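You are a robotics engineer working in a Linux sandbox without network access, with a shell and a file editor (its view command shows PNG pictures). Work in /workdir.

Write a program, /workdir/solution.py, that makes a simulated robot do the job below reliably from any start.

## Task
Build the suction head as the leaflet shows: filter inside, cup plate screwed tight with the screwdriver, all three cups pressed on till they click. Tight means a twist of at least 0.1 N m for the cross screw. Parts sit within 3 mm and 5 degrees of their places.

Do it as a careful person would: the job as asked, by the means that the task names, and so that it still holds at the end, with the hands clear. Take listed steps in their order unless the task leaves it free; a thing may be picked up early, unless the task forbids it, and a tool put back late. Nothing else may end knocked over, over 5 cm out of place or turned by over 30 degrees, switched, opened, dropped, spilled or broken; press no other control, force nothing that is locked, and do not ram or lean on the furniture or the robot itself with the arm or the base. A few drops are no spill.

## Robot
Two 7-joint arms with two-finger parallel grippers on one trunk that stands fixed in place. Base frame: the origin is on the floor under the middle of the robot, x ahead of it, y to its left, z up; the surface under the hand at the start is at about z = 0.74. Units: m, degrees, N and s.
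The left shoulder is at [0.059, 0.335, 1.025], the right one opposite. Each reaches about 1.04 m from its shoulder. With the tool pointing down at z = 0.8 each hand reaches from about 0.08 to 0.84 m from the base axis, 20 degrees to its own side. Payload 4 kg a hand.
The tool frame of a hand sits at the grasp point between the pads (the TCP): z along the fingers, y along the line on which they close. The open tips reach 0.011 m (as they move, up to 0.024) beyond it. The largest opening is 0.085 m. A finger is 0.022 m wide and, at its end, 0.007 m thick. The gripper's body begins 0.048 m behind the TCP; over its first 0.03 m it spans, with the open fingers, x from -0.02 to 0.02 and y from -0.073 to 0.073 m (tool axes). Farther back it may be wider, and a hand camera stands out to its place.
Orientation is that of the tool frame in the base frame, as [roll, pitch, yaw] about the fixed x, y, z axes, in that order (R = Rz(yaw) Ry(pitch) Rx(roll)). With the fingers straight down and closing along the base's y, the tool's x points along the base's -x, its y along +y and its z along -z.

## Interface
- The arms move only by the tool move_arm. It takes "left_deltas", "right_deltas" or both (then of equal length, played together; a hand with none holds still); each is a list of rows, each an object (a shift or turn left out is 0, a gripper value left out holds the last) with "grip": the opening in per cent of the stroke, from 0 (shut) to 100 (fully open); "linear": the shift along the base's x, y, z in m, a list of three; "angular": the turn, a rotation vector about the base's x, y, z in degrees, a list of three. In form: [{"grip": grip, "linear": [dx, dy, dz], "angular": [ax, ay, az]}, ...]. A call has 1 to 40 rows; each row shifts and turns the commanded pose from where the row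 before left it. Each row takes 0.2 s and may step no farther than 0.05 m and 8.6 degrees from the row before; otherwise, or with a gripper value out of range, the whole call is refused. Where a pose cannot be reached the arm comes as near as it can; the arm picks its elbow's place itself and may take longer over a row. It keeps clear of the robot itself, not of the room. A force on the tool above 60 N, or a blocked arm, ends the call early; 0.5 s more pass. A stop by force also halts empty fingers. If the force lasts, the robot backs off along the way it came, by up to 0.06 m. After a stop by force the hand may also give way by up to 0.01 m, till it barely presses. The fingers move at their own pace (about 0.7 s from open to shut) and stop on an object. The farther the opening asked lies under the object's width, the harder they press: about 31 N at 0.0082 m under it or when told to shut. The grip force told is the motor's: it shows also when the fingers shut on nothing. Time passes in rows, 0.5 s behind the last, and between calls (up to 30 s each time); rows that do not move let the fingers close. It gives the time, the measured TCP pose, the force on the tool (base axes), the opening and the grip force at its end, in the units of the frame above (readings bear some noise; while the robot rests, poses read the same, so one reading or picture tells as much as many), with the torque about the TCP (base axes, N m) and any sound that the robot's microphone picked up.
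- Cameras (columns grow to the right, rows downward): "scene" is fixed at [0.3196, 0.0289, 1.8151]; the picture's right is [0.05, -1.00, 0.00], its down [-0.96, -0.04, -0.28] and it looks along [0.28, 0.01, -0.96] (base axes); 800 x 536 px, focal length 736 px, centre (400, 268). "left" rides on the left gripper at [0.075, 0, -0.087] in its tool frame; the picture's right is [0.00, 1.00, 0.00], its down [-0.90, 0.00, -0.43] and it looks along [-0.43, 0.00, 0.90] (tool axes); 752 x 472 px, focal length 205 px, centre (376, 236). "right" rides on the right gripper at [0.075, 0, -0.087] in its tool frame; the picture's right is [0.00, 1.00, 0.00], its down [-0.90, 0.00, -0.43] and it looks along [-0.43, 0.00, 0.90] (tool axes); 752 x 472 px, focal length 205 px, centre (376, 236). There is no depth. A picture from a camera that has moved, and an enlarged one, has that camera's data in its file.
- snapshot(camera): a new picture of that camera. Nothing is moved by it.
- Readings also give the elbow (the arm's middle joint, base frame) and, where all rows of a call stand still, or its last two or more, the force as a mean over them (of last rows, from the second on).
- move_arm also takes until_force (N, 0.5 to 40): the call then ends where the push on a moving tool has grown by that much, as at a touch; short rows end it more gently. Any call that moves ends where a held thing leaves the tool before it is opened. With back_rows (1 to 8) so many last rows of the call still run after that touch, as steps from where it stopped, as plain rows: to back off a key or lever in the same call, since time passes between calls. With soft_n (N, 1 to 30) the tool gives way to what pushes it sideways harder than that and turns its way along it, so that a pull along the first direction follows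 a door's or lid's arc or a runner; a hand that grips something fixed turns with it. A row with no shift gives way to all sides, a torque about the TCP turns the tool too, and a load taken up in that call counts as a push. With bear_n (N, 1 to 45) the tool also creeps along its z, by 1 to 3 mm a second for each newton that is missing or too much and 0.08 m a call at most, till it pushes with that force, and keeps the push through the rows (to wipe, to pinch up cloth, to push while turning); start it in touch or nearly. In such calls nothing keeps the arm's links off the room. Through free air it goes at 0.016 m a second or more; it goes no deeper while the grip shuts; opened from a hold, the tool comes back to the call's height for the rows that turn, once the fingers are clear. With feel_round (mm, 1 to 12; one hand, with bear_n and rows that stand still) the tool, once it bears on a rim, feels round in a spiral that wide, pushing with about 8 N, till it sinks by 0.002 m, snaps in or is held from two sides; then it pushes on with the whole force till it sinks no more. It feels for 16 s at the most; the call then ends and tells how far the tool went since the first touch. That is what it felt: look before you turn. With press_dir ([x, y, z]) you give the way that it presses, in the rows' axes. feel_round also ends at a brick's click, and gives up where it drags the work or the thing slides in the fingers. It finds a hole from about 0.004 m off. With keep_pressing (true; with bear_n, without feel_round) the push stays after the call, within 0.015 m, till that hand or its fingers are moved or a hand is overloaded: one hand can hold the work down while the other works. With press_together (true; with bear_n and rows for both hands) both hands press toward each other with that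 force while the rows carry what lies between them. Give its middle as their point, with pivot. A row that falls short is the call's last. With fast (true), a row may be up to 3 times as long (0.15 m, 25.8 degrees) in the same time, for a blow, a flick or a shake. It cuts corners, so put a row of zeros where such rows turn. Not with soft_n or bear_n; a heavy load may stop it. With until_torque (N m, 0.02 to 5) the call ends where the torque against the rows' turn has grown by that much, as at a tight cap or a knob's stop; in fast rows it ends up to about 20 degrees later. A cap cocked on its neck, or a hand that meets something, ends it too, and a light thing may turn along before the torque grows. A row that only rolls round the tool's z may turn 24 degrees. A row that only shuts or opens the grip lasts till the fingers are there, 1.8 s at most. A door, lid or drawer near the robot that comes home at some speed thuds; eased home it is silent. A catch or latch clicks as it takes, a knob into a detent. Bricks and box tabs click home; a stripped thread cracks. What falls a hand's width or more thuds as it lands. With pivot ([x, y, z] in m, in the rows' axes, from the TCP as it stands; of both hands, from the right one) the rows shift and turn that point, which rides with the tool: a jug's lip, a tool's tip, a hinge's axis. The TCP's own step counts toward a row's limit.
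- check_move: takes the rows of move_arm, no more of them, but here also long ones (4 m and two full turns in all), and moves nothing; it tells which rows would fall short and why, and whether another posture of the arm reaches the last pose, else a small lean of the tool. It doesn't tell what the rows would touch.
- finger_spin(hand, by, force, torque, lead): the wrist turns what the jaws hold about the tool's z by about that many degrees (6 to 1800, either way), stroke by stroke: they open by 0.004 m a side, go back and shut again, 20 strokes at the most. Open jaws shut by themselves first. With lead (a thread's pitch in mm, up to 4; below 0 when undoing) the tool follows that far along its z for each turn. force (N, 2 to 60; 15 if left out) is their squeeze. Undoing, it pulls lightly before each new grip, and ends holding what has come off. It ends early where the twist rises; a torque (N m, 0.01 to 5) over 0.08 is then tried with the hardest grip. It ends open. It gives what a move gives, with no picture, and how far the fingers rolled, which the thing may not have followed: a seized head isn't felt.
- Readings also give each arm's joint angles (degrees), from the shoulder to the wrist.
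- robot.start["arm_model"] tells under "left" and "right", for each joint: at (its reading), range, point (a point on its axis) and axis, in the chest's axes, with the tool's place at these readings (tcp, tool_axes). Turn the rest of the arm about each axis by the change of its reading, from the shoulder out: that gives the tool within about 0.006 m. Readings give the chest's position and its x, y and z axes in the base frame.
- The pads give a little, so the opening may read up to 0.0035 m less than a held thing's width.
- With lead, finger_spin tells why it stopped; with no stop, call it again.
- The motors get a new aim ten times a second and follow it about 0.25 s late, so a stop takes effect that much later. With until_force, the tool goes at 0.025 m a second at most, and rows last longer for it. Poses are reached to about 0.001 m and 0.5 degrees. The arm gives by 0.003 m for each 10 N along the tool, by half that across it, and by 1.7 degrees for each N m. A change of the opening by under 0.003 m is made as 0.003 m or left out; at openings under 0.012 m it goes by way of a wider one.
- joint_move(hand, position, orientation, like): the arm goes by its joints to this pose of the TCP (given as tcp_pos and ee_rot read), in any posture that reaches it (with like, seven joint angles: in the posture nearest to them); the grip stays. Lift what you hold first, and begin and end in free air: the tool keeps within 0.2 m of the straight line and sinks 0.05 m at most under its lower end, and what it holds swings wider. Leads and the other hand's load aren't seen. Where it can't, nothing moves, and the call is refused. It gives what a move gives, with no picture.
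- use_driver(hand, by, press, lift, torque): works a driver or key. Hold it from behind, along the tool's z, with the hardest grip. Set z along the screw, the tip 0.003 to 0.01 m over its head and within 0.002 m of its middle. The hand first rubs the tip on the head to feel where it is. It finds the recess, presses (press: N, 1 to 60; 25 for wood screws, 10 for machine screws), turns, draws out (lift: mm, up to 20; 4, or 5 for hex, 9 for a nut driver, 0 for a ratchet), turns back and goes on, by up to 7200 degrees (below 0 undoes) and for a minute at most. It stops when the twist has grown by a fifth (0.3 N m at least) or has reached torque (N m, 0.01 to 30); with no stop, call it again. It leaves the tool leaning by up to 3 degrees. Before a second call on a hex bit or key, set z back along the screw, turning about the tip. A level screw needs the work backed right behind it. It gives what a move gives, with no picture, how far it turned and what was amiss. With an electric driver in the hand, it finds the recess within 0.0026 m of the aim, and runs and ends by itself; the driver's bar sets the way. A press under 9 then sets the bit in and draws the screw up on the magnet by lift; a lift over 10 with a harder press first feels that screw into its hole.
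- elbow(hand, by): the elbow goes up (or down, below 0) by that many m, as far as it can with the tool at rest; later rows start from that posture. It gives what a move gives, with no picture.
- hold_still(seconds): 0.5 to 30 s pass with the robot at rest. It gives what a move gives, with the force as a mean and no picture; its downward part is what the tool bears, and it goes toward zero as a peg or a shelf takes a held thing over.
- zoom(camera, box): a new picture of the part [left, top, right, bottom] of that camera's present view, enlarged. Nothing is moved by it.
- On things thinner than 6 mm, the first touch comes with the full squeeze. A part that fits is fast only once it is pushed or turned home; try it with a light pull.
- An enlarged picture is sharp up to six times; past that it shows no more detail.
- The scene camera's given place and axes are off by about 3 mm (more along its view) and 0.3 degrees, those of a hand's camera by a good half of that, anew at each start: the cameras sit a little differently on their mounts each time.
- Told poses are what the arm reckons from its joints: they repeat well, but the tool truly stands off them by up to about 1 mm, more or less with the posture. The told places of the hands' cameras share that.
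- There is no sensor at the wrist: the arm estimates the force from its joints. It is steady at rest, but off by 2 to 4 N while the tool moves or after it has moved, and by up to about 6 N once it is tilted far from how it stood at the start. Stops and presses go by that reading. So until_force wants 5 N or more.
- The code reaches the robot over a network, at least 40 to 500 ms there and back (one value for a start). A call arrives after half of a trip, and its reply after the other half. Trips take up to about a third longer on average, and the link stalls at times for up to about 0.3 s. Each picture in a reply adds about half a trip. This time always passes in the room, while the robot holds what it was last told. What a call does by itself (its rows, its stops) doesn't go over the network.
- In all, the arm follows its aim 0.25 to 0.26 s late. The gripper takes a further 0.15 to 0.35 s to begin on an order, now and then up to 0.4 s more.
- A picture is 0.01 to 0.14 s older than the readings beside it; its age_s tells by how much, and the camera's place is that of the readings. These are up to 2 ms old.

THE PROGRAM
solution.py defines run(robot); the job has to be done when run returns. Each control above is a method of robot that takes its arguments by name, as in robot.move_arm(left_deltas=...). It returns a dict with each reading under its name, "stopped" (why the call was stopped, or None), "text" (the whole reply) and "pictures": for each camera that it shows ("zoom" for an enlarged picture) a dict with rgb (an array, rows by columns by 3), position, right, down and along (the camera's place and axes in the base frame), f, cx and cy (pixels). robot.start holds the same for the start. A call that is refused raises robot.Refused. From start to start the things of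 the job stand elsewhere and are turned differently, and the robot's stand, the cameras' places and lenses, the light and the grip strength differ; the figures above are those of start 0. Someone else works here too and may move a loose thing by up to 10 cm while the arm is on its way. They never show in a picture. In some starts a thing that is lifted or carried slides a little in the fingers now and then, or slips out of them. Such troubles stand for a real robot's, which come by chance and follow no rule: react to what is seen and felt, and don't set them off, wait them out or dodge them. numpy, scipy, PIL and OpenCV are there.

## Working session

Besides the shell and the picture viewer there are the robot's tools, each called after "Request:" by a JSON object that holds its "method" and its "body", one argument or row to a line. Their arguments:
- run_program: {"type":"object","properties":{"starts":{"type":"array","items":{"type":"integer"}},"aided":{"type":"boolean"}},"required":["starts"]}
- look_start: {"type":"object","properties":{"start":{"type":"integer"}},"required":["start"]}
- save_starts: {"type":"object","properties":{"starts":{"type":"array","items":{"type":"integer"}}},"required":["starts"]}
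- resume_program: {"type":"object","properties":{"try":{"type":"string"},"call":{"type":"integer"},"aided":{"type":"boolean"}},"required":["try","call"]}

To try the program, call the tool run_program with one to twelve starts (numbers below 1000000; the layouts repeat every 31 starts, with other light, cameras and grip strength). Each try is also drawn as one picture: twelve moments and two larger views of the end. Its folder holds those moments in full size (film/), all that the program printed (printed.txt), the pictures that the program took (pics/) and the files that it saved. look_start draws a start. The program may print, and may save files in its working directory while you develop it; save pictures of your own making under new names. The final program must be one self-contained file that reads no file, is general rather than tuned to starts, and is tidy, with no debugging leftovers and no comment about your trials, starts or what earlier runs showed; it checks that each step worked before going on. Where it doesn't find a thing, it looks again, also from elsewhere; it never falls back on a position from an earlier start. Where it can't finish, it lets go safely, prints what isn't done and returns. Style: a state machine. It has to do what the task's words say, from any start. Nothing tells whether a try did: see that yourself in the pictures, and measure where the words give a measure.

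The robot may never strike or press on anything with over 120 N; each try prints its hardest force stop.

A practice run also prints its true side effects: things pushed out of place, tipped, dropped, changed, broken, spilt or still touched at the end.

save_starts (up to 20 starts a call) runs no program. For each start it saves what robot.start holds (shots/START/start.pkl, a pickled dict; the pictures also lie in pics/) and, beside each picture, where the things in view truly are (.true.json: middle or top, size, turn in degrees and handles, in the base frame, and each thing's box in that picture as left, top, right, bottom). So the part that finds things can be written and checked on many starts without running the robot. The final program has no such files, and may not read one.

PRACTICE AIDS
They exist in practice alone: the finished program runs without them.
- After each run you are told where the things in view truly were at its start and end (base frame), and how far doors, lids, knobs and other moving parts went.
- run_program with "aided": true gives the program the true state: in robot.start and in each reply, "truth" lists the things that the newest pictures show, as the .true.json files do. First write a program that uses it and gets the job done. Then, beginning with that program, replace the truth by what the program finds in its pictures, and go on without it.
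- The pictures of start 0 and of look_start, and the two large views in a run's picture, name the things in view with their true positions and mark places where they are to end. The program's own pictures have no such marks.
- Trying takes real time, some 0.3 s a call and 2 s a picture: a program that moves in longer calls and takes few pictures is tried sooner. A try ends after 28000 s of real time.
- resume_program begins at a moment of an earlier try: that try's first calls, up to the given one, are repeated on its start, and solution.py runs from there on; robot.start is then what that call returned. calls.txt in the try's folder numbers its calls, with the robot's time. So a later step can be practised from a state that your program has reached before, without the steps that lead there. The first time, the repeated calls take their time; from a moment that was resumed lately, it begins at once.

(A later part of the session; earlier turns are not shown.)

```bash
cd /workdir; cat src/20_vision.py
```

```text
# ----------------------------------------------------------------------- vision

SHADES = {"grey": (1 / 3, 1 / 3, 1 / 3), "dark": (-1 / 3, -1 / 3, -1 / 3), "blue": (-1.5, 0, 1.5),
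          "orange": (2, -1.5, -0.5), "red": (3, -3, 0), "green": (-2.5, 5, -2.5), "brass": (1, 1, -2)}


def smooth(image, sigma):
    return cv2.GaussianBlur(image.astype(np.float32), (0, 0), sigma)


def disc(radius):
    return cv2.getStructuringElement(cv2.MORPH_ELLIPSE, (2 * int(round(radius)) + 1,) * 2)


def grown(mask, pixels):
    return cv2.dilate(mask.astype(np.uint8), disc(pixels)) > 0


class View:
    """A picture with its camera. Its colours are scaled so that the table is near 1."""

    def __init__(self, picture, white, error=0.0, hidden=()):
        self.rgb = picture["rgb"].astype(np.float32) / np.float32(white)
        self.position = np.asarray(picture["position"], float) + error
        self.axes = np.array([picture[k] for k in ("right", "down", "along")], float)
        self.f, self.centre = picture["f"], np.array([picture["cx"], picture["cy"]]) - 0.5
        self.size = np.array(self.rgb.shape[1::-1])
        self.hidden = [solid for solid in hidden if self.cover([solid]).any()]
        self.shades = {}

    def shade(self, name):
        """The picture with its colours mixed so that one kind of surface stands out."""
        if name not in self.shades:
            self.shades[name] = self.roughness() if name == "rough" else self.rgb @ np.float32(SHADES[name])
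        return self.shades[name]

    def tint(self, name):
        """Like shade, but the same in light and shadow."""
        return smooth(self.shade(name), 0.8) / (smooth(self.rgb.max(axis=2), 0.8) + 0.06)

    def roughness(self):
        """Fine detail that runs both ways: a screw has it; bare surfaces, shadows and straight edges have not."""
        down, across = np.gradient(smooth(self.shade("grey"), 1.1) - smooth(self.shade("grey"), 2.7))
        a, b, c = (smooth(product, 2) for product in (across * across, across * down, down * down))
        mean, spread = (a + c) / 2, np.hypot((a - c) / 2, b)
        detail = np.sqrt(np.maximum(mean - spread, 0)) - 0.1 * np.sqrt(mean + spread)
        detail = np.maximum(detail - 1.3 * np.median(detail), 0)
        return detail / (detail + 0.0006) * ~self.cover(self.hidden)

    def project(self, points):
        d = (np.asarray(points) - self.position) @ self.axes.T
        return self.centre + self.f * d[..., :2] / np.maximum(d[..., 2:], 0.005)

    def at_height(self, pixel, z):
        ray = np.append((np.asarray(pixel) - self.centre) / self.f, 1) @ self.axes
        return self.position + ray * (z - self.position[2]) / ray[2]

    def scale(self, point):
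        """Pixels per metre at a point."""
        return self.f / max(0.005, (point - self.position) @ self.axes[2])

    @property
    def table_scale(self):
        return self.scale(self.at_height((self.size - 1) / 2, TABLE))

    def shows(self, points, margin=3):
        uv = self.project(points)
        return np.all((uv > margin) & (uv < self.size - 1 - margin), axis=-1)

    def share(self, points):
        """The share of these points that are in the picture and not behind the robot."""
        us, vs = np.clip(self.project(points), 0, self.size - 1).round().astype(int).T
        return float(np.mean(self.shows(points) & ~self.cover(self.hidden)[vs, us]))

    def cover(self, solids):
        """The pixels that these solids cover."""
        mask = np.zeros(self.size[::-1], np.uint8)
        for solid in solids:
            corners = np.clip(self.project(solid), -2e4, 2e4).round().astype(np.int32)
            cv2.fillConvexPoly(mask, cv2.convexHull(corners), 1)
        return mask > 0

    def spots(self, mask, z, least, most):
        """The middles of the mask's blobs whose inner radius lies within bounds, at height z."""
        depth = cv2.distanceTransform(mask.astype(np.uint8), cv2.DIST_L2, 5)
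        peaks = np.argwhere((depth > 0) & (depth == cv2.dilate(depth, np.ones((5, 5)))))
        found, taken = [], []
        for v, u in sorted(peaks, key=lambda p: -depth[p[0], p[1]])[:1500]:
            point = self.at_height((u, v), z)
            radius = depth[v, u] / self.scale(point)
            if radius >= least and all(apart(point, p) > 1.6 * r for p, r in taken):
                taken.append((point, radius))
                if radius <= most:
                    found.append(point)
        return found

    def hull(self, solid):
        """A convex solid's corners on its outline, their pixels, and its edges' outward normals."""
        uv = self.project(solid)
        order = cv2.convexHull(uv.astype(np.float32), returnPoints=False)[:, 0]
        edges = np.roll(uv[order], -1, axis=0) - uv[order]
        keep = np.linalg.norm(edges, axis=1) > 1e-6
        return solid[order][keep], uv[order][keep], unit(edges[keep]) @ [[0, -1], [1, 0]]

    def outline(self, solids, hidden=(), count=160):
        """Points on the visible outline of a union of convex solids, and its normals in the picture."""
        hulls = [self.hull(s) for s in [*solids, *hidden, *self.hidden]]
        points, normals = [], []
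        spans = [np.linalg.norm(np.roll(uv, -1, axis=0) - uv, axis=1) for _, uv, _ in hulls[:len(solids)]]
        spacing = sum(s.sum() for s in spans) / (3 * count)
        for i, span in enumerate(spans):
            corners, _, outward = hulls[i]
            ends = np.cumsum(span)
            way = np.arange(spacing / 2, ends[-1], spacing)
            k = np.searchsorted(ends, way)
            back = ((ends[k] - way) / span[k])[:, None]
            p = back * corners[k] + (1 - back) * np.roll(corners, -1, axis=0)[k]
            uv, free = self.project(p) + 0.1 * outward[k], self.shows(p)
            for j, (_, pixels, sides) in enumerate(hulls):
                if j != i and len(pixels) > 2:
                    free &= (uv @ sides.T - np.sum(pixels * sides, axis=1)).max(axis=1) > 0
            points.append(p[free])
            normals.append(outward[k][free])
        points, normals = np.vstack(points), np.vstack(normals)
        every = max(1, len(points) // count)
        return points[::every], normals[::every]


class Camera:
    """One of the robot's cameras. Its place and error are told in the frame of what carries it."""

    def __init__(self, robot, name, carrier=np.eye(4)):
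        self.robot, self.name = robot, name
        picture = robot.snapshot(camera=name)["pictures"][name]
        directions = np.transpose([picture[k] for k in ("right", "down", "along")])
        self.place = inverse(carrier) @ pose(picture["position"], directions)
        self.f, self.centre = picture["f"], np.array([picture["cx"], picture["cy"]])
        self.size = np.array(picture["rgb"].shape[1::-1])
        self.white, self.error = np.ones(3), np.zeros(3)

    def look(self, point=None, radius=None, carrier=np.eye(4), hidden=()):
        """A new picture: the whole view, or enlarged so that it shows this radius round the point."""
        error = carrier[:3, :3] @ self.error
        if point is None:
            picture = self.robot.snapshot(camera=self.name)["pictures"][self.name]
        else:
            seen = apply(inverse(carrier @ self.place), point - error)
            scale = self.f / max(seen[2], 0.02)
            half = self.size * np.clip(radius * scale / self.size[1], 1 / 12, 1 / 2.02)
            middle = np.clip(self.centre + scale * seen[:2], half, self.size - half)
            corners = np.r_[middle - half, middle + half].tolist()
            picture = self.robot.zoom(camera=self.name, box=corners)["pictures"]["zoom"]
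        return View(picture, self.white, error, hidden)

    def balance(self, view):
        """Takes the commonest colour of a picture, the table's, as white."""
        self.white = self.white * np.median(view.rgb.reshape(-1, 3), axis=0)


class Edges:
    """Tells how well an outline, moved in many ways, lies on the edges of one picture."""

    def __init__(self, view, name, points, normals, doubt):
        self.view, self.points, self.normals, self.signed = view, points, normals, name != "grey"
        scale = view.scale(points.mean(axis=0))
        blur = max(1.1, 0.4 * doubt * scale, 0.0007 * scale if name == "rough" else 0)
        uv = view.project(points)
        border = 3 * (doubt * scale + blur) + 4
        self.corner = np.maximum(uv.min(axis=0) - border, 0).astype(int)
        right, bottom = (uv.max(axis=0) + border).astype(int)
        part = smooth(view.shade(name)[self.corner[1]:bottom, self.corner[0]:right], blur)
        self.slopes = np.dstack(np.gradient(part)[::-1]).astype(np.float32) * np.float32(2.5 * np.hypot(blur, 1.3))

    def strength(self, points):
        uv = (self.view.project(points) - self.corner).astype(np.float32)
        slope = cv2.remap(self.slopes, uv[..., 0], uv[..., 1], cv2.INTER_CUBIC)
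        across = -np.sum(slope * self.normals, axis=-1)
        along = slope[..., 0] * self.normals[:, 1] - slope[..., 1] * self.normals[:, 0]
        edge = np.maximum((across if self.signed else np.abs(across)) - 0.7 * np.abs(along), 0)
        return edge / (edge + 0.25)


def fit(views, looks, T, shift, twist=(0, 0, 0), frame=np.eye(3), hidden=(), rounds=4, tries=160):
    """Moves a model from pose T till its outlines lie on the edges of the pictures.

    looks is a list of (shade name, solids). shift and twist tell how far the pose may be off
    along and about the axes of frame. Returns the pose and its quality, from 0 to 1.
    """
    random = np.random.default_rng(0)
    leeway = np.r_[shift, np.radians(twist)]
    size = max(np.linalg.norm(s, axis=1).max() for _, solids in looks for s in solids)
    mean, spread, quality = np.zeros(6), np.diag((leeway > 0) * 1.0), 0.0

    def placed(x):
        change = np.atleast_2d(x) * leeway
        turned = Rotation.from_rotvec(change[:, 3:] @ frame.T).as_matrix()
        return turned @ T[:3, :3], origin(T) + change[:, :3] @ frame.T

    doubt = max(max(shift), 0.5 * size * leeway[3:].max())
    for _ in range(rounds):
        now = pose(*[a[0] for a in placed(mean)][::-1])
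        edges = []
        for view, (name, solids) in itertools.product(views, looks):
            points, normals = view.outline(moved(now, solids), hidden)
            if len(points) >= 12:
                edges.append((Edges(view, name, points, normals, doubt), apply(inverse(now), points)))
        if not edges:
            return T, 0.0
        for _ in range(4):
            x = np.clip(mean + random.standard_normal((tries, 6)) @ spread, -3, 3)
            x[0] = mean
            R, p = placed(x)
            marks = np.mean([edge.strength(local @ R.transpose(0, 2, 1) + p[:, None]).mean(axis=1)
                             for edge, local in edges], axis=0)
            best = x[np.argsort(-marks * (1 - 0.006 * np.sum(x ** 2, axis=1)))[:tries // 8]]
            values, vectors = np.linalg.eigh(np.cov(best.T) + np.outer(best.mean(0) - mean, best.mean(0) - mean) / 2)
            mean, spread, quality = best.mean(axis=0), (vectors * np.sqrt(np.maximum(values, 0))).T, marks.max()
        doubt /= 3
        spread = 1.3 * spread + np.diag(leeway > 0) * 0.3 * doubt / max(max(shift), 1e-4)
    return pose(*[a[0] for a in placed(mean)][::-1]), float(quality)


def best_fit(starts, fit_from, enough):
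    """The best result of fitting from one pose after the other, till a result is good enough."""
    best = starts[0], 0.0
    for T in starts:
        best = max(best, fit_from(T), key=lambda result: result[1])
        if best[1] > enough:
            break
    return best
```

```bash
cd /workdir; cat src/60_hands.py
```

```text
# ----------------------------------------------------------- finding and handling

STROKE_TURN = 270

# From the housing's top: where the left hand looks from (x, y, z, yaw), and the spots that are searched for screws.
LOOKOUTS = ((0.0, 0.12, 0.02, 270), (-0.09, 0.09, 0.02, 30), (0.0, 0.1, 0.14, 170), (-0.15, 0.2, 0.14, 30))
TILES = sorted(box((-0.33, -0.11, 0.11, 0.3), (-0.45, -0.2, 0.08, 0.36), [-HOUSING_TOP]), key=np.linalg.norm)


class Worker:
    """The skills that the job's steps are made of: to find, take, carry, set in and put down."""

    def __init__(self, robot):
        readings = dict(robot.start)
        self.left, self.right = self.arms = [Arm(robot, name, readings) for name in ("left", "right")]
        self.scene = Camera(robot, "scene")
        self.bench, self.upset, self.tried, self.homes = None, False, [], {}

    def other(self, arm):
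        return self.right if arm is self.left else self.left

    # Getting about

    def travel(self, arm, goal, alone=True):
        """Takes a hand to a pose by the lowest way that clears the bench."""
        if near(arm.pose, goal, 0.003, 2):
            return
        if alone:
            self.park(self.other(arm))
        if arm.parked and arm.parking:
            arm.go(*arm.retreat[arm.parking - 1::-1])
        relief, points = self.bench.relief(), arm.points()
        aside = pose([0.45, 0.15 * arm.side, 0.9], tool_axes(120 * arm.side))
        routes = [[], [aside]] if arm.load else [[], arm.retreat[:1], [aside]]
        for by_way_of, least in itertools.product(routes, (0.03, 0.07, 0.12, 0.18)):
            way = flight(arm, [*by_way_of, goal], relief, least)
            cruise = arm.path(way, 0.012, 4)[len(arm.path(way[:1], 0.012, 4)) - 1:]
            clear = all(relief.room(apply(raised(T, -0.012), points)) == 0.012 for T in cruise)
            if clear and arm.can_follow(way + [goal]):
                return arm.go(*way, goal, step=0.015 if arm.load else 0.045)
        raise Setback(f"the {arm.name} hand has no clear way")

    def hover(self, arm, point, yaw):
        self.travel(arm, lookout(arm, point, yaw, self.bench.relief()))

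    def lift_off(self, arm, height):
        """Lifts a hand; if it or its load is under the head's overhang, it is drawn out first."""
        relief = self.bench.relief()
        for steps in range(10):
            roofed = relief.roofed(apply(arm.pose, arm.points()), 0.006)
            if not len(roofed):
                break
            outward = unit((roofed.mean(axis=0) - origin(self.bench.housing)) * [1, 1, 0])
            arm.go(shifted(arm.pose, 0.012 * outward) if steps else backed(arm.pose, 0.02), step=0.006)
        arm.lift(height, step=0.008)

    def park(self, *arms):
        for arm in arms or self.arms:
            if not arm.parked:
                self.travel(arm, arm.retreat[0], alone=False)
            if not arm.parked:
                arm.go(*arm.retreat[:arm.parking + 1])

    # Finding

    def overview(self, point=None, radius=None):
        return self.scene.look(point, radius, hidden=self.left.solids + self.right.solids)

    def scan(self, look, passed_over):
        """Notes the loose things that one camera shows; look(point, radius) takes its pictures.

        After a setback a thing may have fallen any way, so what is newly seen is inspected.
        """
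        bench, whole, new = self.bench, look(), []
        for kind, guesses in bench.coloured_spots(whole, passed_over):
            known = [t for t in bench.all(kind) if any(apart(t.middle, foot) < 0.008 for foot, _ in guesses)]
            if known:
                bench.note(known[0])
            elif not passed_over or bench.unseen(kind):
                middle = np.mean([foot for foot, _ in guesses], axis=0) + 0.02 * Z
                thing = bench.recognise(kind, look(middle, kind.radius + 0.03), guesses, 0.007)
                if all(apart(thing.middle, other.middle) > 0.008 for other in bench.all(kind)):
                    new.append(thing)
                bench.note(thing)
        examined = [screw.middle for screw in bench.all(SCREW)] + bench.misses
        for tile in apply(bench.housing, TILES):
            if bench.unseen(SCREW) and angle(tile - whole.position, -Z) < 55:
                for feet in bench.small_marks(look(tile, 0.16))[:4]:
                    if bench.unseen(SCREW) and all(apart(foot, p) > 0.012 for foot in feet for p in examined):
                        screw = bench.recognise(SCREW, look(feet[0], 0.03), [(foot, None) for foot in feet], 0.003)
                        if all(apart(screw.middle, p) > 0.007 for p in examined):
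                            new.append(screw)
                            bench.note(screw)
                        examined.append(screw.middle)
        for thing in sorted(new, key=lambda thing: -thing.quality):
            likely = thing.quality > (0.3 if thing.kind is SCREW else 0.0)
            if self.upset and likely and (thing in bench.loose or bench.unseen(thing.kind)):
                self.inspect(thing)

    def sees(self, arm, thing):
        return self.bench.relief(thing).share(thing, origin(arm.pose @ arm.camera.place)) > 0.9

    def vantages(self, arm, thing):
        """Tool poses over a thing, or else beside it, turned step by step, from which the hand's camera sees it."""
        over, relief, others = thing.middle + 0.08 * Z, self.bench.relief(), self.bench.relief(thing)
        yaws = arm.posture(pose(over, tool_axes(0)))[3] + np.arange(-120, 121, 20)
        for beside in (0, 0.05, 0.09):
            poses = [lookout(arm, over - beside * heading(yaw), yaw, relief) for yaw in yaws]
            good = [T for T in poses if others.share(thing, origin(T @ arm.camera.place)) > 0.9]
            if len(good) > 3:
                break
        return good or poses

    def inspect(self, thing):
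        """Looks at a thing from three sides, and notes it as it truly sits."""
        arm = min(self.arms, key=lambda arm: apart(arm.shoulder, thing.middle))
        arm.grip(STROKE)
        poses, views = self.vantages(arm, thing), []
        for i in sorted({0, len(poses) // 2, len(poses) - 1}):
            with suppress(Setback):
                self.travel(arm, poses[i])
                views.append(arm.look(thing.middle, 1.4 * thing.kind.radius + 0.018))
        leaning = self.bench.recognise_leaning(thing, views) if len(views) > 1 else thing
        if leaning.quality > Bench.LEAST_QUALITY[thing.kind]:
            self.bench.forget(thing)
            self.bench.note(leaning)

    def survey(self):
        """Finds the loose things with the scene camera and, while some are missing, with the hands' cameras."""
        self.park()
        self.scan(self.overview, [])
        for (x, y, z, yaw), arm in itertools.product(LOOKOUTS, self.arms):
            if any(self.bench.unseen(kind) for kind in KINDS):
                self.hover(arm, origin(self.bench.housing) + [x, y * arm.side, z], yaw * arm.side)
                self.scan(arm.look, list(self.bench.loose))
        self.upset = False

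    def find(self, kind):
        self.survey()
        if not self.bench.all(kind):
            self.bench.misses = []
            raise Setback(f"no {kind.name} is to be seen")
        return self.bench.all(kind)

    def look_again(self, arm, thing):
        """A close look at a thing under the hand, from another side if it is hidden; returns it as it now lies."""
        kind = thing.kind
        if not self.sees(arm, thing):
            self.travel(arm, min(self.vantages(arm, thing), key=lambda T: difference(arm.pose, T)[1]))
        hint = bearing(thing.pose[:3, 0] if kind is CUP_PLATE else thing.axis)
        floors = [floor for floor in self.bench.floors(kind, thing.middle) if abs(floor - thing.floor) < 0.02]
        guesses = [(np.append(thing.middle[:2], floor), hint) for floor in floors or [thing.floor]]
        self.bench.forget(thing)
        seen = self.bench.recognise(kind, arm.look(thing.middle, kind.radius + 0.012), guesses, 0.004, thing)
        if apart(seen.middle, thing.middle) < 0.005 and angle(seen.axis, thing.axis) < 25:
            seen.quality = max(seen.quality, (2 * seen.quality + thing.quality) / 3)
        if not self.bench.note(seen):
            self.bench.misses.append(thing.middle)
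            raise Setback(f"the {kind.name} is not where it was")
        return seen

    def confirm(self, kind, seats):
        """Looks which of these seats hold their part, and records those; returns whether the kind is complete."""
        if seats:
            self.hover(self.left, apply(self.bench.housing, 0.08 * Z if kind is SCREW else [-0.05, 0, 0.13]), 180)
        self.bench.mounted = [thing for thing in self.bench.mounted if thing.kind is not kind]
        for seat in seats:
            view = self.left.look(apply(seat, kind.length / 2 * Z), kind.radius + 0.025)
            seen, quality = fit([view], SEATED_LOOKS[kind], seat, (0.002, 0.002, 0), rounds=5)
            if quality > Bench.LEAST_QUALITY[kind] and apart(origin(seen), origin(seat)) < 0.003:
                self.bench.mounted.append(Thing(kind, seat))
        return not self.bench.free_seats(kind)

    # Taking

    def plan(self, thing, goals, arms, for_good=True, limit=np.inf, more=()):
        """The best grasp that brings a thing to one of the goals: for good, or just to another place."""
        relief = self.bench.relief(thing, more)
        return best_grasp(arms, thing, grasps_on(thing, for_good), goals, relief, self.tried, limit)

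    def take(self, thing, plan):
        """Takes a thing by the grasp that plan(thing) gives; returns the arm, or None if there is no grasp."""
        for looks in range(4):
            grasp = plan(thing)
            if not grasp:
                return None
            arm = grasp.arm
            if looks and hovers(arm, grasp):
                break
            try:
                if abs(arm.opening - grasp.opening) > 0.002:
                    arm.grip(grasp.opening)
                self.travel(arm, arm.within_reach(grasp.before(HOVER)))
            except Setback:
                self.tried.append(grasp.pose)
                raise
            if looks == 0 or looks < 3 and self.sees(arm, thing):
                thing = self.look_again(arm, thing)
        self.tried.append(grasp.pose)
        self.close_on(thing, grasp)
        self.homes.setdefault(thing.kind, thing.pose)
        self.lift_off(arm, 0.02)
        return arm

    def close_on(self, thing, grasp):
        arm, kind = grasp.arm, thing.kind
        if abs(arm.opening - grasp.opening) > 0.002:
            arm.grip(grasp.opening)
        arm.go_exactly(grasp.before(HOVER - 0.005))
        self.bench.forget(thing)
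        arm.move(grasp.pose, step=0.004, until_force=10)
        if origin(arm.pose)[2] > origin(grasp.pose)[2] + 0.004:
            raise Setback(f"the fingers met something on their way to the {kind.name}")
        rise = 0.0
        if kind is SCREW and thing.lies:
            arm.lower(0.004, 5, 0.001)
            rise = origin(arm.pose)[2] + 0.001 - origin(grasp.pose)[2]
            arm.lift(0.001)
        arm.go_exactly(raised(grasp.pose, rise))
        hold = hold_of(raised(arm.pose, -rise), thing)
        arm.grip(0)
        least, most = (0.003, 0.021) if kind is SCREW else (0.45 * grasp.span, grasp.span + 0.003)
        if not least < arm.opening < most:
            arm.grip(grasp.opening)
            raise Setback(f"the fingers did not close on the {kind.name}")
        arm.load = Thing(kind, shifted(hold, -apply(hold, kind.grip_at * Z)[1] * Y))

    def check_load(self, arm):
        """Measures how the load sits in the fingers; returns the picture."""
        kind = arm.load.kind
        view = arm.look(arm.held.along(0.3 * kind.length), kind.radius + 0.02)
        pivot = pose(arm.load.along(kind.grip_at))
        squeeze = np.diag([1, min(1, arm.opening / kind.width) if kind is SUCTION_CUP else 1, 1, 1])
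        looks = [(name, moved(squeeze @ inverse(pivot) @ arm.load.pose, solids))
                 for name, solids in HELD_LOOKS.get(kind, kind.looks)]
        shift = np.array((0.0015, 0.0007, 0.0002) if kind is SCREW else (0.002, 0.0007, 0.0015))
        twist = np.array((1, 3, 2.5))
        T, quality = max((fit([view], looks, arm.pose @ pivot, k * shift, k * twist, arm.pose[:3, :3], rounds=5)
                          for k in (0.5, 1, 1.5)), key=lambda result: result[1])
        arm.load = Thing(kind, inverse(arm.pose) @ T @ inverse(pivot) @ arm.load.pose, quality)
        if quality < 0.33:
            raise Setback(f"the {kind.name} sits askew in the fingers")
        return view

    # Giving up the load

    def choose_goal(self, arm, goals):
        opening = max(arm.opening, arm.load.kind.width) + 0.006
        _, goal = best_goal(arm, arm.load.pose, opening, goals, self.bench.relief())
        if goal is None:
            raise Setback(f"the {arm.load.kind.name} cannot be brought to its place as it is held")
        return goal

    def bring(self, arm, goal, height, marks=None):
        """Carries the load to this height over the goal; returns the goal as the marks round it show it there."""
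        self.travel(arm, raised(goal @ inverse(arm.load.pose), height))
        view = self.check_load(arm)
        if not marks:
            return goal
        sight = unit(origin(goal) - view.position)
        seen, quality = fit([view], marks, goal, (0.002 * sight[2] ** 2, 0.002, 0), frame=axes(Z, sight),
                            hidden=arm.held.solids, rounds=5)
        return seen if quality > 0.35 else goal

    def set_in(self, arm, goal, depth, slack, offsets):
        """Lowers the load into a seat of this depth till it is within the slack of the goal, trying each offset.

        A load that stops more than halfway in may only be rubbing, so it is pushed once more, more firmly.
        """
        def gap():
            return origin(arm.held.pose)[2] - origin(goal)[2]

        for offset in offsets:
            arm.go_exactly(raised(shifted(goal, offset) @ inverse(arm.load.pose), depth + 0.003))
            arm.lower(depth + 0.006)
            if slack <= gap() < depth / 2:
                arm.lower(gap() + 0.004, 13, 0.001)
            if gap() < slack:
                return
            arm.lift(depth + 0.003 - gap(), step=0.004)
        raise Setback(f"the {arm.load.kind.name} does not go in")

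    def release(self, arm, play=0.008):
        """Opens the fingers a little and lifts them off."""
        arm.let_go(max(arm.opening, arm.load.kind.width) + play)
        arm.lift(HOVER, step=0.01)

    def put_down(self, arm, goals):
        goal = self.choose_goal(arm, goals)
        self.travel(arm, raised(goal @ inverse(arm.load.pose), 0.02))
        arm.lower(0.033)
        self.release(arm)
        self.bench.misses = []

    def at_home(self, thing):
        """Whether this is the screwdriver, lying where it was found."""
        if thing.kind is not DRIVER:
            return False
        home = Thing(DRIVER, self.homes.get(DRIVER, thing.pose))
        return apart(thing.middle, home.middle) < 0.03 and angle(thing.axis, home.axis) < 12

    def resting_places(self, kind, side):
        """Goals at which to leave a thing; for the screwdriver, where it was found or on bare table just beside."""
        if kind is not DRIVER:
            return spare_places(kind, self.bench.relief(), side)
        home, relief = raised(self.homes[DRIVER], 0.003), self.bench.relief(*self.bench.all(DRIVER))
        line = apply(home, np.linspace(0 * Z, DRIVER.length * Z, 30))
        return [(shifted(home, offset), 300 * np.linalg.norm(offset)) for offset in probing(0.007, 3)
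                if not offset.any() or relief.height(line + offset, 0.012).max() < TABLE + 0.001]

    def rake(self, screw):
        """Drags a screw out of a tight place with the shut fingertips; returns whether there was a way to."""
        stroke = best_rake(self.arms, screw, self.bench.relief(screw), self.tried)
        if stroke:
            arm, over, shift = stroke
            self.tried.append(over)
            arm.let_go(0)
            self.travel(arm, backed(over, 0.075))
            arm.go_exactly(backed(over, 0.06))
            self.bench.forget(screw)
            self.upset = True
            arm.move(over, step=0.004, until_force=10)
            arm.lower(0.018, 5, 0.001)
            drag = arm.rows(arm.path([shifted(arm.pose, shift)], step=0.003))
            arm.play([{}] * 10 + drag, bear_n=7, press_dir=[0, 0, -1])
            self.lift_off(arm, 0.02)
        return bool(stroke)

    def move_aside(self, thing, side):
        """Moves a thing to a place where it can be taken well; returns whether it could."""
        places = self.resting_places(thing.kind, side)
        if thing.kind is SCREW and thing.floor < TABLE + 0.02:
            limit = 12 if abs(angle(thing.axis, -Z) - 90 - SCREW.slope) < 5 or not thing.lies else 0
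            if not self.plan(thing, places, self.arms, False, limit) and self.rake(thing):
                return True
        arm = self.take(thing, lambda seen: self.plan(seen, places, self.arms, for_good=False))
        if arm:
            self.put_down(arm, places)
        return bool(arm)

    def fetch(self, kind, goals, arms=None):
        """Takes a thing so that it can go to one of the goals, moving awkward ones or their neighbours first."""
        arms = arms or self.arms
        side = min(arms, key=lambda arm: apart(arm.shoulder, origin(goals[0][0]))).side
        for limit in (9, 14, 19, np.inf):
            things = self.find(kind)
            plans = [(grasp.cost, i) for i, thing in enumerate(things)
                     if (grasp := self.plan(thing, goals, arms, limit=limit))]
            if plans:
                arm = self.take(things[min(plans)[1]], lambda seen: self.plan(seen, goals, arms, limit=limit + 3))
                if arm:
                    return arm
                continue
            neighbours = [t for t in self.bench.loose if t.kind is not kind
                          and any(apart(t.middle, thing.middle) < t.kind.radius + 0.06 for thing in things)]
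            any(self.move_aside(thing, side) for thing in things + neighbours if not self.at_home(thing))
        for thing in self.bench.all(kind):
            self.bench.forget(thing)
            self.bench.misses.append(thing.middle)
        raise Setback(f"there is no way to take the {kind.name}")

    def hand_over(self, giver, hold, width):
        """The other hand takes the screwdriver, to hold it in this way where it is so wide."""
        taker = self.other(giver)
        taker.grip(width + 0.025)
        self.travel(taker, backed(giver.held.pose @ inverse(hold), 0.08), alone=False)
        view = taker.look(giver.held.middle, 0.1)
        to_middle = pose(0.11 * Z)
        looks = [(name, moved(inverse(to_middle), solids)) for name, solids in HELD_LOOKS[DRIVER]]
        starts = [giver.pose @ pose([x, 0, z]) @ giver.load.pose @ to_middle for x, z, _ in probing(0.006, 2)]
        seen, quality = best_fit(starts, lambda T: fit([view], looks, T, (0.0015, 0.0015, 0.001), (1.3, 1.3, 0),
                                                       T[:3, :3], giver.solids[:6], rounds=5), 0.42)
        if quality < 0.3:
            raise Setback("the screwdriver does not show where it should be held")
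        grasp = seen @ inverse(to_middle) @ inverse(hold)
        taker.go_exactly(backed(grasp, 0.06))
        taker.move(grasp, step=0.004, until_force=8)
        if not near(taker.pose, grasp, 0.004, 3):
            taker.go(backed(taker.pose, 0.08))
            raise Setback("the fingers met the screwdriver too early")
        taker.grip(0)
        if not 0.75 * width < taker.opening < 1.3 * width:
            taker.grip(width + 0.025)
            taker.go(backed(taker.pose, 0.08))
            raise Setback("the fingers did not close on the screwdriver")
        taker.load = Thing(DRIVER, hold)
        giver.let_go(giver.opening + 0.025)
        giver.go(backed(giver.pose, 0.09), step=0.02)

    # Cups

    def push_home(self, arms, seat):
        """Presses on the middle of a cup with shut fingers, as upright as the reach allows; returns the arm."""
        def cost(choice):
            arm, T = choice
            return arm.strain(T) + angle(T[:3, 2], -Z) / 2 + difference(arm.pose, T)[1] / 90 + 3 * arm.parked \
                + 4 * sum(near(T, other, 0.012, 20) for other in self.tried)

        rim = apply(raised(seat, LOOSE_CUP - CUP_SEAT), SUCTION_CUP.length * Z)
        touches = [backed(pose(rim, tool_axes(yaw) @ turn(Y, pitch)), fingertip(0))
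                   for pitch in (0, -4, 4, -10, 10, -20, 20) for yaw in range(0, 360, 15)]
        arm, touch = min(itertools.product(arms, touches), key=cost)
        self.tried.append(touch)
        arm.let_go(0)
        self.travel(arm, raised(touch, 0.005))
        arm.go_exactly(raised(touch, 0.003))
        arm.lower(0.023)
        arm.press(origin(touch)[2] - 0.02)
        arm.lift(HOVER)
        return arm

    def set_square(self, seat):
        """Pushes a cup square, as it has some play on its nipple; returns whether it is seen to stand straight."""
        for _ in range(3):
            view = self.push_home(self.arms, seat).look(apply(seat, 0.02 * Z), 0.04)
            seen, quality = fit([view], SUCTION_CUP.looks, seat, (0.001, 0.001, 0.001), (4, 4, 0), rounds=5)
            if quality > 0.35 and angle(seen[:3, 2], Z) < 3:
                return True
        return False

    # Driving

    def driver_axes(self, arm, head):
        """How to hold the screwdriver at a stroke's start: upright, or leaning as far as the arm's length asks."""
        boss = apply(self.bench.housing, (BOSS_TOP + 0.015) * Z)
        toward = np.cross(Z, unit((arm.shoulder - head) * [1, 1, 0]))
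        yaw = arm.posture(pose(head + 0.16 * Z, tool_axes(0)))[3] + STROKE_TURN / 2 + 5
        R = tool_axes(yaw) @ arm.load.pose[:3, :3]
        for lean in range(12):
            leaning = swing(R[:, 2], turn(toward, lean) @ Z) @ R
            poses = [pose(boss, leaning)] + [pose(head, leaning @ turn(Z, -a)) for a in range(0, STROKE_TURN + 1, 45)]
            if all(arm.posture(T @ inverse(arm.load.pose))[0] < 0.725 for T in poses):
                break
        return leaning

    def find_bit(self, arm, R):
        """Measures where the bit is: by a touch on the plate's boss, and in a picture with the boss behind it."""
        boss = apply(self.bench.housing, BOSS_TOP * Z)
        self.travel(arm, pose(boss + 0.012 * Z, R) @ inverse(arm.load.pose))
        for _ in range(3):
            if not arm.lower(0.025, 5, 0.001):
                raise Setback("the bit does not touch the plate")
            excess = origin(arm.held.pose)[2] - boss[2]
            arm.load = Thing(DRIVER, arm.load.pose @ pose(-excess * Z))
            if abs(excess) < 0.0006:
                break
        arm.lift(0.01)
        view = arm.look(origin(arm.held.pose), 0.03)
        starts = [arm.pose @ pose(slide * X) @ arm.load.pose @ pose(R=turn(Z, spin))
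                  for slide in (0, -0.004, 0.004, -0.008, 0.008, -0.012, 0.012) for spin in (0, 45)]
        seen, quality = best_fit(starts, lambda T: fit([view], [("dark", WINGS)], T, (0.002, 0.0015, 0), (0, 0, 20),
                                                       arm.pose[:3, :3], moved(T, BLADE)), 0.65)
        if quality < 0.4:
            raise Setback("the bit does not show where it should be")
        tip = apply(inverse(arm.pose), origin(seen))
        arm.load = Thing(DRIVER, pose(tip, swing(arm.load.axis, arm.load.along(0.165) - tip) @ arm.load.pose[:3, :3]))

    def set_bit(self, arm, head, R):
        """Lowers the bit into the recess of the screw head at this point."""
        arm.go(*[pose(head + height * Z, R) @ inverse(arm.load.pose) for height in (0.022, 0.005)], step=0.012)
        arm.rest()
        miss = (head - origin(arm.held.pose)) * [1, 1, 0]
        if np.linalg.norm(miss) > 0.0005:
            arm.go(shifted(arm.pose, miss - 0.001 * Z))
        arm.lower(0.016, 5, 0.001)

    def find_head(self, arm, seat):
        """The top of the screw that stands in this seat, as the driving hand sees it, or None."""
        top = apply(seat, SCREW.length * Z)
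        self.find_bit(arm, self.driver_axes(arm, top))
        self.travel(arm, pose(top + 0.035 * Z, self.driver_axes(arm, top)) @ inverse(arm.load.pose))
        seen, quality = fit([arm.look(top, 0.03)], SEATED_LOOKS[SCREW], seat, (0.002, 0.002, 0),
                            hidden=arm.held.solids, rounds=5)
        return apply(seen, SCREW.length * Z) if quality > 0.48 else None

    def drive(self, arm, head):
        """Drives the screw whose head stood at this point, stroke by stroke, till it is down and the twist rises."""
        def left_to_go():
            return origin(arm.held.pose)[2] - (head[2] - RECESS - SCREW_TRAVEL)

        least = SCREW_TRAVEL
        for _ in range(14):
            self.find_bit(arm, self.driver_axes(arm, head))
            R = self.driver_axes(arm, head)
            self.set_bit(arm, head, R)
            risen = arm.twist(head, R[:, 2], STROKE_TURN, 8.2 if min(least, left_to_go()) > 0.0016 else 3.0)
            least = min(least, left_to_go())
            tight = risen and left_to_go() < 0.0012 and arm.twist(head, R[:, 2], 24, 2.0)
            arm.lift(0.03, step=0.006)
            if tight:
                return
        raise Setback("the screw does not get tight")
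```

```bash
cd /workdir; cat src/70_job.py; cat src/15_models.py
```

```text
# ---------------------------------------------------------------------- the job

WORK_AREA = box(np.linspace(0.35, 0.85, 9), np.linspace(-0.25, 0.4, 9), [TABLE])
HANDOVER = pose([0.42, -0.06, 0.805], axes([0, 1, 1], Z))
HANDLE_HOLD = inverse(pose(0.155 * Z, axes(-Z, Y)))


class Job(Worker):
    """The state machine. Each state returns the next one; after a Setback it is entered anew by way of recover."""
    PATIENCE = 24

    def __init__(self, robot):
        super().__init__(robot)
        self.interrupted, self.felt_home = None, {CUP_PLATE: [], SUCTION_CUP: []}
        self.head, self.tight = None, 0
        self.blade_hold = None

    def run(self):
        state, visits = self.get_ready, Counter()
        while state:
            visits[state] += 1
            if visits[state] > self.PATIENCE:
                state = self.give_up
            try:
                following = state()
            except Setback as setback:
                print(f"{state.__name__}: {setback}")
                if state != self.recover:
                    self.interrupted, visits[self.recover] = state, 0
                following = self.recover
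            state = following

    def get_ready(self):
        for arm in self.arms:
            arm.unwind()
            arm.calibrate()
            arm.lift(0.09, step=0.045)
            for arm.parking, station in enumerate(arm.retreat):
                arm.go(station)
                view = self.scene.look(hidden=arm.solids)
                if view.share(WORK_AREA[view.shows(WORK_AREA)]) > 0.95:
                    break
        return self.find_fixtures

    def find_fixtures(self):
        if self.bench:
            self.park()
        self.scene.balance(self.scene.look(np.array([0.5, 0.05, TABLE]), 0.15))
        view = self.scene.look()
        leaflet, housing = find_leaflet(view), find_housing(self.scene.look(origin(find_housing(view)), 0.06))
        self.bench, places = Bench(housing, leaflet), [housing]
        for yaw in (60, 240):
            self.hover(self.left, origin(places[-1]) + 0.07 * Z, yaw)
            places.append(find_housing(self.left.look(origin(places[-1]), 0.07)))
        if not near(places[1], places[2], 0.004, 3):
            raise Setback("the two close looks at the housing do not agree")
        error = np.mean([origin(T) for T in places[1:]], axis=0) - origin(housing)
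        yaw = np.mean([bearing(T[:3, 0]) for T in places[1:]])
        self.scene.error = self.scene.error + error
        self.bench = Bench(pose(origin(housing) + error, turn(Z, yaw)), shifted(leaflet, error))
        return self.insert_filter

    def insert_filter(self):
        seats = self.bench.seats(AIR_FILTER)
        if self.confirm(AIR_FILTER, seats):
            return self.clear_round_housing
        goals = spun(seats)
        arm = self.fetch(AIR_FILTER, goals)
        goal = self.bring(arm, self.choose_goal(arm, goals), 0.045, [("red", moved(pose(FILTER_DEPTH * Z), SEAL))])
        self.set_in(arm, goal, FILTER_DEPTH, 0.004, probing(0.0015, 2))
        self.release(arm)
        return self.insert_filter

    def clear_round_housing(self):
        """Moves away the screws and cups that the growing head would overhang, and lays upended cups down."""
        self.survey()
        bench = self.bench
        cups = [solid for seat in bench.seats(SUCTION_CUP) for solid in moved(seat, CUP)]
        head = moved(bench.housing, CUP_PLATE.solids) + cups
        for thing in bench.all(SCREW) + bench.all(SUCTION_CUP):
            places = self.resting_places(thing.kind, 1)
            if apart(thing.middle, origin(bench.housing)) < 0.16:
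                now, later = (self.plan(thing, places, self.arms, False, more=more) for more in ((), head))
                upended = thing.kind is SUCTION_CUP and not (thing.upright or thing.lies)
                if now and (upended or not later or later.cost > now.cost + 2.5) and self.move_aside(thing, 1):
                    return self.clear_round_housing
        return self.seat_plate

    def seat_plate(self):
        if self.confirm(CUP_PLATE, self.felt_home[CUP_PLATE]):
            return self.stand_screw
        goal = self.bench.housing
        arm = self.fetch(CUP_PLATE, [(goal, 0)])
        self.bring(arm, goal, 0.035)
        self.set_in(arm, goal, 0.014, 0.003, probing(0.0012, 2))
        self.felt_home[CUP_PLATE] = [goal]
        self.bench.mounted.append(Thing(CUP_PLATE, goal))
        self.release(arm)
        return self.seat_plate

    def stand_screw(self):
        seats = [raised(seat, -SCREW_TRAVEL * (i < self.tight)) for i, seat in enumerate(self.bench.seats(SCREW))]
        if self.confirm(SCREW, seats):
            return self.take_driver
        goals = spun([raised(seat, 0.002) for seat in self.bench.free_seats(SCREW)])
        arm = self.fetch(SCREW, goals)
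        if abs(arm.opening - SCREW.width) > 0.002:
            raise Setback("the screw is not held by its head")
        goal = self.bring(arm, self.choose_goal(arm, goals), 0.016, [("dark", [ring(0.0034, PLATE_TOP - 0.0025)])])
        self.set_in(arm, goal, PLATE_TOP - 0.002, 0.003, probing(0.0012, 2))
        self.release(arm, 0.005)
        return self.stand_screw

    def take_driver(self):
        """The right hand lifts the screwdriver by its blade, and the left takes its handle from behind."""
        giver = self.fetch(DRIVER, [(HANDOVER, 0)], [self.right])
        self.blade_hold = giver.load.pose
        self.travel(giver, HANDOVER @ inverse(giver.load.pose))
        self.hand_over(giver, HANDLE_HOLD, 0.031)
        return self.tighten

    def tighten(self):
        if not self.left.load:
            return self.take_driver
        if self.head is None:
            self.head = self.find_head(self.left, self.bench.seats(SCREW)[self.tight])
        if self.head is None:
            return self.return_driver
        self.drive(self.left, self.head)
        self.head, self.tight = None, self.tight + 1
        return self.tighten if self.tight < SCREW.count else self.return_driver

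    def return_driver(self):
        if self.left.load:
            self.travel(self.left, HANDOVER @ inverse(self.left.load.pose))
            self.hand_over(self.left, self.blade_hold, DRIVER.width)
            self.put_down(self.right, self.resting_places(DRIVER, self.right.side))
        if self.at_home(self.find(DRIVER)[0]):
            return self.press_cup if self.tight == SCREW.count else self.stand_screw
        goals = self.resting_places(DRIVER, self.right.side)
        self.put_down(self.fetch(DRIVER, goals), goals)
        return self.return_driver

    def press_cup(self):
        if self.confirm(SUCTION_CUP, self.felt_home[SUCTION_CUP]):
            return self.square_cups
        goals = spun(self.bench.free_seats(SUCTION_CUP))
        arm = self.fetch(SUCTION_CUP, goals)
        seat = self.choose_goal(arm, goals)
        nipple = moved(pose(-NIPPLES[0] - CUP_SEAT * Z), BRASS[1:2]) + lathe((-0.005, 0.0078), (0.0005, 0.0078))
        goal = self.bring(arm, seat, 0.032, [("brass", nipple)])
        grasp, clicks = goal @ inverse(arm.load.pose), arm.clicks
        self.set_in(arm, goal, 0.01, 0.012, [np.zeros(3)])
        arm.press(origin(grasp)[2] - 0.004)
        if arm.clicks == clicks and origin(arm.pose)[2] < origin(grasp)[2] + 0.005:
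            self.release(arm, 0.012)
            self.push_home([arm], goal)
        if arm.clicks == clicks:
            raise Setback("the cup does not click")
        self.bench.mounted.append(Thing(SUCTION_CUP, seat))
        self.felt_home[SUCTION_CUP] = [cup.pose for cup in self.bench.built_in(SUCTION_CUP)]
        if arm.load:
            self.release(arm, 0.012)
        return self.press_cup

    def square_cups(self):
        seats = self.bench.seats(SUCTION_CUP)
        askew = sum(not self.set_square(seat) for seat in seats)
        if not self.confirm(SUCTION_CUP, seats):
            return self.press_cup
        self.park()
        print(f"Not done: {askew} x cup not seen to stand straight." if askew else "The suction head is built.")
        return None

    def recover(self):
        """Lifts the hands clear and frees them; only a screwdriver in working hold is kept."""
        self.upset = True
        for arm in sorted((arm for arm in self.arms if self.bench and not arm.parked), key=lambda arm: bool(arm.load)):
            headroom = origin(arm.retreat[0])[2] - origin(arm.pose)[2]
            if headroom > 0.01:
                self.lift_off(arm, HOVER if not arm.load else 0.03)
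            if arm.flipped or not arm.load and not arm.can_follow([raised(arm.pose, 0.01), arm.retreat[0]]):
                arm.move(arm.within_reach(raised(arm.pose, max(0.01, headroom))))
                arm.unwind()
            if arm.load and not (arm.load.kind is DRIVER and near(arm.load.pose, HANDLE_HOLD, 0.05, 30)):
                self.put_down(arm, self.resting_places(arm.load.kind, arm.side))
        return self.interrupted

    def give_up(self):
        """Leaves the hands empty and clear, and tells what is not done."""
        if DRIVER in self.homes:
            with suppress(Setback):
                self.return_driver()
        for arm in self.arms:
            with suppress(Setback):
                if arm.load:
                    arm.lower(arm.held.floor - TABLE + 0.005, step=0.005)
                    self.release(arm)
        if self.bench:
            with suppress(Setback):
                self.park()
        for kind in (AIR_FILTER, CUP_PLATE, SCREW, SUCTION_CUP):
            missing = len(self.bench.free_seats(kind)) if self.bench else kind.count
            if missing:
                print(f"Not done: {missing} x {kind.name} not in place.")
        if self.tight < SCREW.count:
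            print(f"Not done: {SCREW.count - self.tight} x screw not tight.")


def run(robot):
    Job(robot).run()

# ------------------------------------------------------------- the parts' shapes
# A turned part has its origin at the end that goes into the assembly; its z runs to the other end.

HOUSING_TOP = 0.075
SCREW_HOLES = np.array([[0, 0.035, 0], [0, -0.035, 0]])
NIPPLES = np.array([0.058 * heading(a) for a in (60, -60, 180)])
PLATE_TOP, NIPPLE_TOP, BOSS_TOP = 0.008, 0.023, 0.030
RACK_TOP, RECESS = 0.012, 0.003
FILTER_DEPTH, SCREW_TRAVEL, CUP_SEAT, LOOSE_CUP = 0.024, 0.006, 0.013, 0.021

FILTER = lathe((0, 0.016), (0.038, 0.016))
CUP = lathe((0, 0.0094), (0.012, 0.0094), (0.0162, 0.0162), (0.0178, 0.0162), (0.0213, 0.0128),
            (0.0253, 0.0173), (0.0269, 0.0173), (0.0294, 0.0144), (0.035, 0.0197), (0.036, 0.0197))
SHANK = lathe((0, 0.0022), (0.001, 0.003), (0.014, 0.003))
HEAD = lathe((0.014, 0.0055), (0.017, 0.0055), (0.0183, 0.004))
BIT = lathe((0, 0.001), (0.005, 0.0028), (0.013, 0.0028))
WING_PROFILE = ((0, 0.0006, 0.0003), (0.0045, 0.0028, 0.0003), (0.013, 0.0028, 0.0012))
WINGS = [np.vstack([box((-r, r), (-w, w), [z]) for z, r, w in WING_PROFILE]) @ turn(Z, a) for a in (0, 90)]
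BLADE = lathe((0.013, 0.003), (0.103, 0.003))
HANDLE = lathe((0.103, 0.0107), (0.107, 0.0128), (0.122, 0.0122), (0.138, 0.0151), (0.154, 0.0164),
               (0.188, 0.0164), (0.197, 0.0153), (0.202, 0.007))
GREEN_ENDS = lathe((0.105, 0.012), (0.121, 0.012)) + lathe((0.185, 0.016), (0.199, 0.014))
TRIANGLE = [np.vstack([ring(0.0208, z, c) for c in NIPPLES for z in (0, PLATE_TOP)])]
BOSS = lathe((PLATE_TOP, 0.021), (BOSS_TOP, 0.021))
BRASS = [s for c in NIPPLES for s in [np.vstack([ring(0.0084, z, c, 6) for z in (PLATE_TOP, 0.0135)])]
         + lathe((0.0135, 0.0047), (NIPPLE_TOP, 0.0047), centre=c)]
PLATE_HOLES = [ring(0.0037, PLATE_TOP, c) for c in SCREW_HOLES]
PIN_HOLE = [ring(0.0034, PLATE_TOP, (0.035, 0))]

# The fixtures, from the middle of the housing's top.
SEAL = [ring(0.0235, 0.0005)]
TAPPED_HOLES = [ring(0.0032, 0, c) for c in SCREW_HOLES]
PIN = lathe((0, 0.003), (0.008, 0.003), centre=(0.035, 0))
BASE_PLATE = [box((-0.0655, 0.0655), (-0.0655, 0.0655), (-HOUSING_TOP, 0.008 - HOUSING_TOP))]
BOLTS = [s for corner in itertools.product((-0.052, 0.052), repeat=2)
         for s in lathe((-HOUSING_TOP, 0.0062), (0.013 - HOUSING_TOP, 0.0062), centre=corner)]
POST = lathe((-HOUSING_TOP, 0.032), (-0.042, 0.032))
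HOUSING = lathe((-0.042, 0.048), (0, 0.048))
INLET = [box((0.04, 0.067), (-0.008, 0.008), (-0.036, -0.02))]
RACK = [box((0.024, 0.094), (-0.327, -0.127), (-HOUSING_TOP, RACK_TOP - HOUSING_TOP)),
        box((-0.022, 0.024), (-0.287, -0.167), (-HOUSING_TOP, RACK_TOP - HOUSING_TOP))]
PEGS = [s for y in (-0.155, -0.227, -0.3) for s in lathe((-0.07, 0.005), (-0.05, 0.005), centre=(0.064, y))]
RACK_HOLES = [ring(0.003, RACK_TOP - HOUSING_TOP, (0, y)) for y in (-0.197, -0.257)]
TABLE_HALF = np.array([0.42, 0.62])

# The leaflet is a tent; it is known by the blue cups in its drawings (across, up the page).
LEAFLET = [box((-d, d), (-0.21, 0.21), (0, 0.265 * (1.08 - d / 0.0965))) for d in np.linspace(0.0965, 0.008, 12)]
LEAFLET_PRINT = np.array([(-0.091 + 0.342 * up, across, 0.94 * up - 0.011) for across, up in [
    (-0.161, 0.105), (-0.126, 0.034), (-0.09, 0.105), (-0.011, 0.115), (0.037, 0.091),
    (0.042, 0.132), (0.111, 0.143), (0.124, 0.099), (0.158, 0.082), (0.161, 0.111)]])


@dataclass(eq=False)
class Kind:
    """A kind of loose thing: its looks, how it is gripped, and how it lies on its side."""
    name: str
    count: int
    looks: list
    length: float
    width: float
    grip_at: float
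    grip_depth: float
    slope: float = 0.0
    lying_height: float = 0.0
    more_solids: list = field(default_factory=list)

    @property
    def solids(self):
        return list({id(s): s for _, solids in self.looks for s in solids}.values()) + self.more_solids

    @property
    def radius(self):
        return float(np.linalg.norm(np.vstack(self.solids) - self.length / 2 * Z, axis=1).max())

    def lying(self, foot, direction):
        tilted = axes(turn(Z, direction) @ turn(Y, -self.slope) @ X, Z)
        return pose(foot + self.lying_height * Z, tilted) @ pose(-self.length / 2 * Z)

    def leaning(self, foot, direction, slope):
        T = pose(foot, axes(turn(Z, direction) @ turn(Y, -slope) @ X, Z)) @ pose(-self.length / 2 * Z)
        return raised(T, foot[2] - apply(T, np.vstack(self.solids))[:, 2].min())

    def standing(self, foot, yaw=0.0):
        return pose(foot, turn(Z, yaw))

    def upended(self, foot, yaw=0.0):
        return pose(foot + self.length * Z, turn(Z, yaw) @ turn(X, 180))


AIR_FILTER = Kind("filter", 1, [("orange", FILTER)], length=0.038,
                  width=0.032, grip_at=0.033, grip_depth=0.006, lying_height=0.016)
CUP_PLATE = Kind("plate", 1, [("brass", BRASS), ("dark", PLATE_HOLES + PIN_HOLE)], length=BOSS_TOP,
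                 width=0.042, grip_at=0.021, grip_depth=0.009, more_solids=TRIANGLE + BOSS)
SCREW = Kind("screw", 2, [("rough", SHANK + HEAD), ("grey", SHANK + HEAD)], length=0.018,
             width=0.011, grip_at=0.0157, grip_depth=0.002, slope=12, lying_height=0.0043)
SUCTION_CUP = Kind("cup", 3, [("blue", CUP)], length=0.036,
                   width=0.039, grip_at=0.031, grip_depth=0.014, slope=16, lying_height=0.0168)
DRIVER = Kind("screwdriver", 1, [("dark", HANDLE), ("dark", BIT)], length=0.202,
              width=0.006, grip_at=0.085, grip_depth=0.007, slope=3.3, lying_height=0.0148, more_solids=BLADE)
KINDS = (AIR_FILTER, CUP_PLATE, SCREW, SUCTION_CUP, DRIVER)

# What shows of a thing in the fingers, and of a part in its seat.
HELD_LOOKS = {CUP_PLATE: CUP_PLATE.looks + [("grey", TRIANGLE)],
              SCREW: [("grey", SHANK + HEAD), ("grey", [ring(0.0044, 0.0183)])],
              DRIVER: [("grey", HANDLE), ("grey", BLADE), ("dark", BIT)]}
SEATED_LOOKS = {AIR_FILTER: [("orange", lathe((FILTER_DEPTH, 0.016), (0.038, 0.016)))],
                SCREW: [("grey", [ring(0.0044, 0.018)]), ("grey", [ring(0.0028, 0.018)]),
                        ("grey", lathe((0.014, 0.0053), (0.017, 0.0053), (0.018, 0.0044)))],
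                CUP_PLATE: CUP_PLATE.looks, SUCTION_CUP: SUCTION_CUP.looks}


@dataclass(eq=False)
class Thing:
    kind: Kind
    pose: np.ndarray
    quality: float = 1.0

    def along(self, length):
        return apply(self.pose, length * Z)

    @property
    def middle(self):
        return self.along(self.kind.length / 2)

    @property
    def axis(self):
        return self.pose[:3, 2]

    @property
    def upright(self):
        return self.axis[2] > 0.8

    @property
    def lies(self):
        return abs(self.axis[2]) < 0.8

    @property
    def solids(self):
        return moved(self.pose, self.kind.solids)

    @property
    def floor(self):
        return np.vstack(self.solids)[:, 2].min()
```

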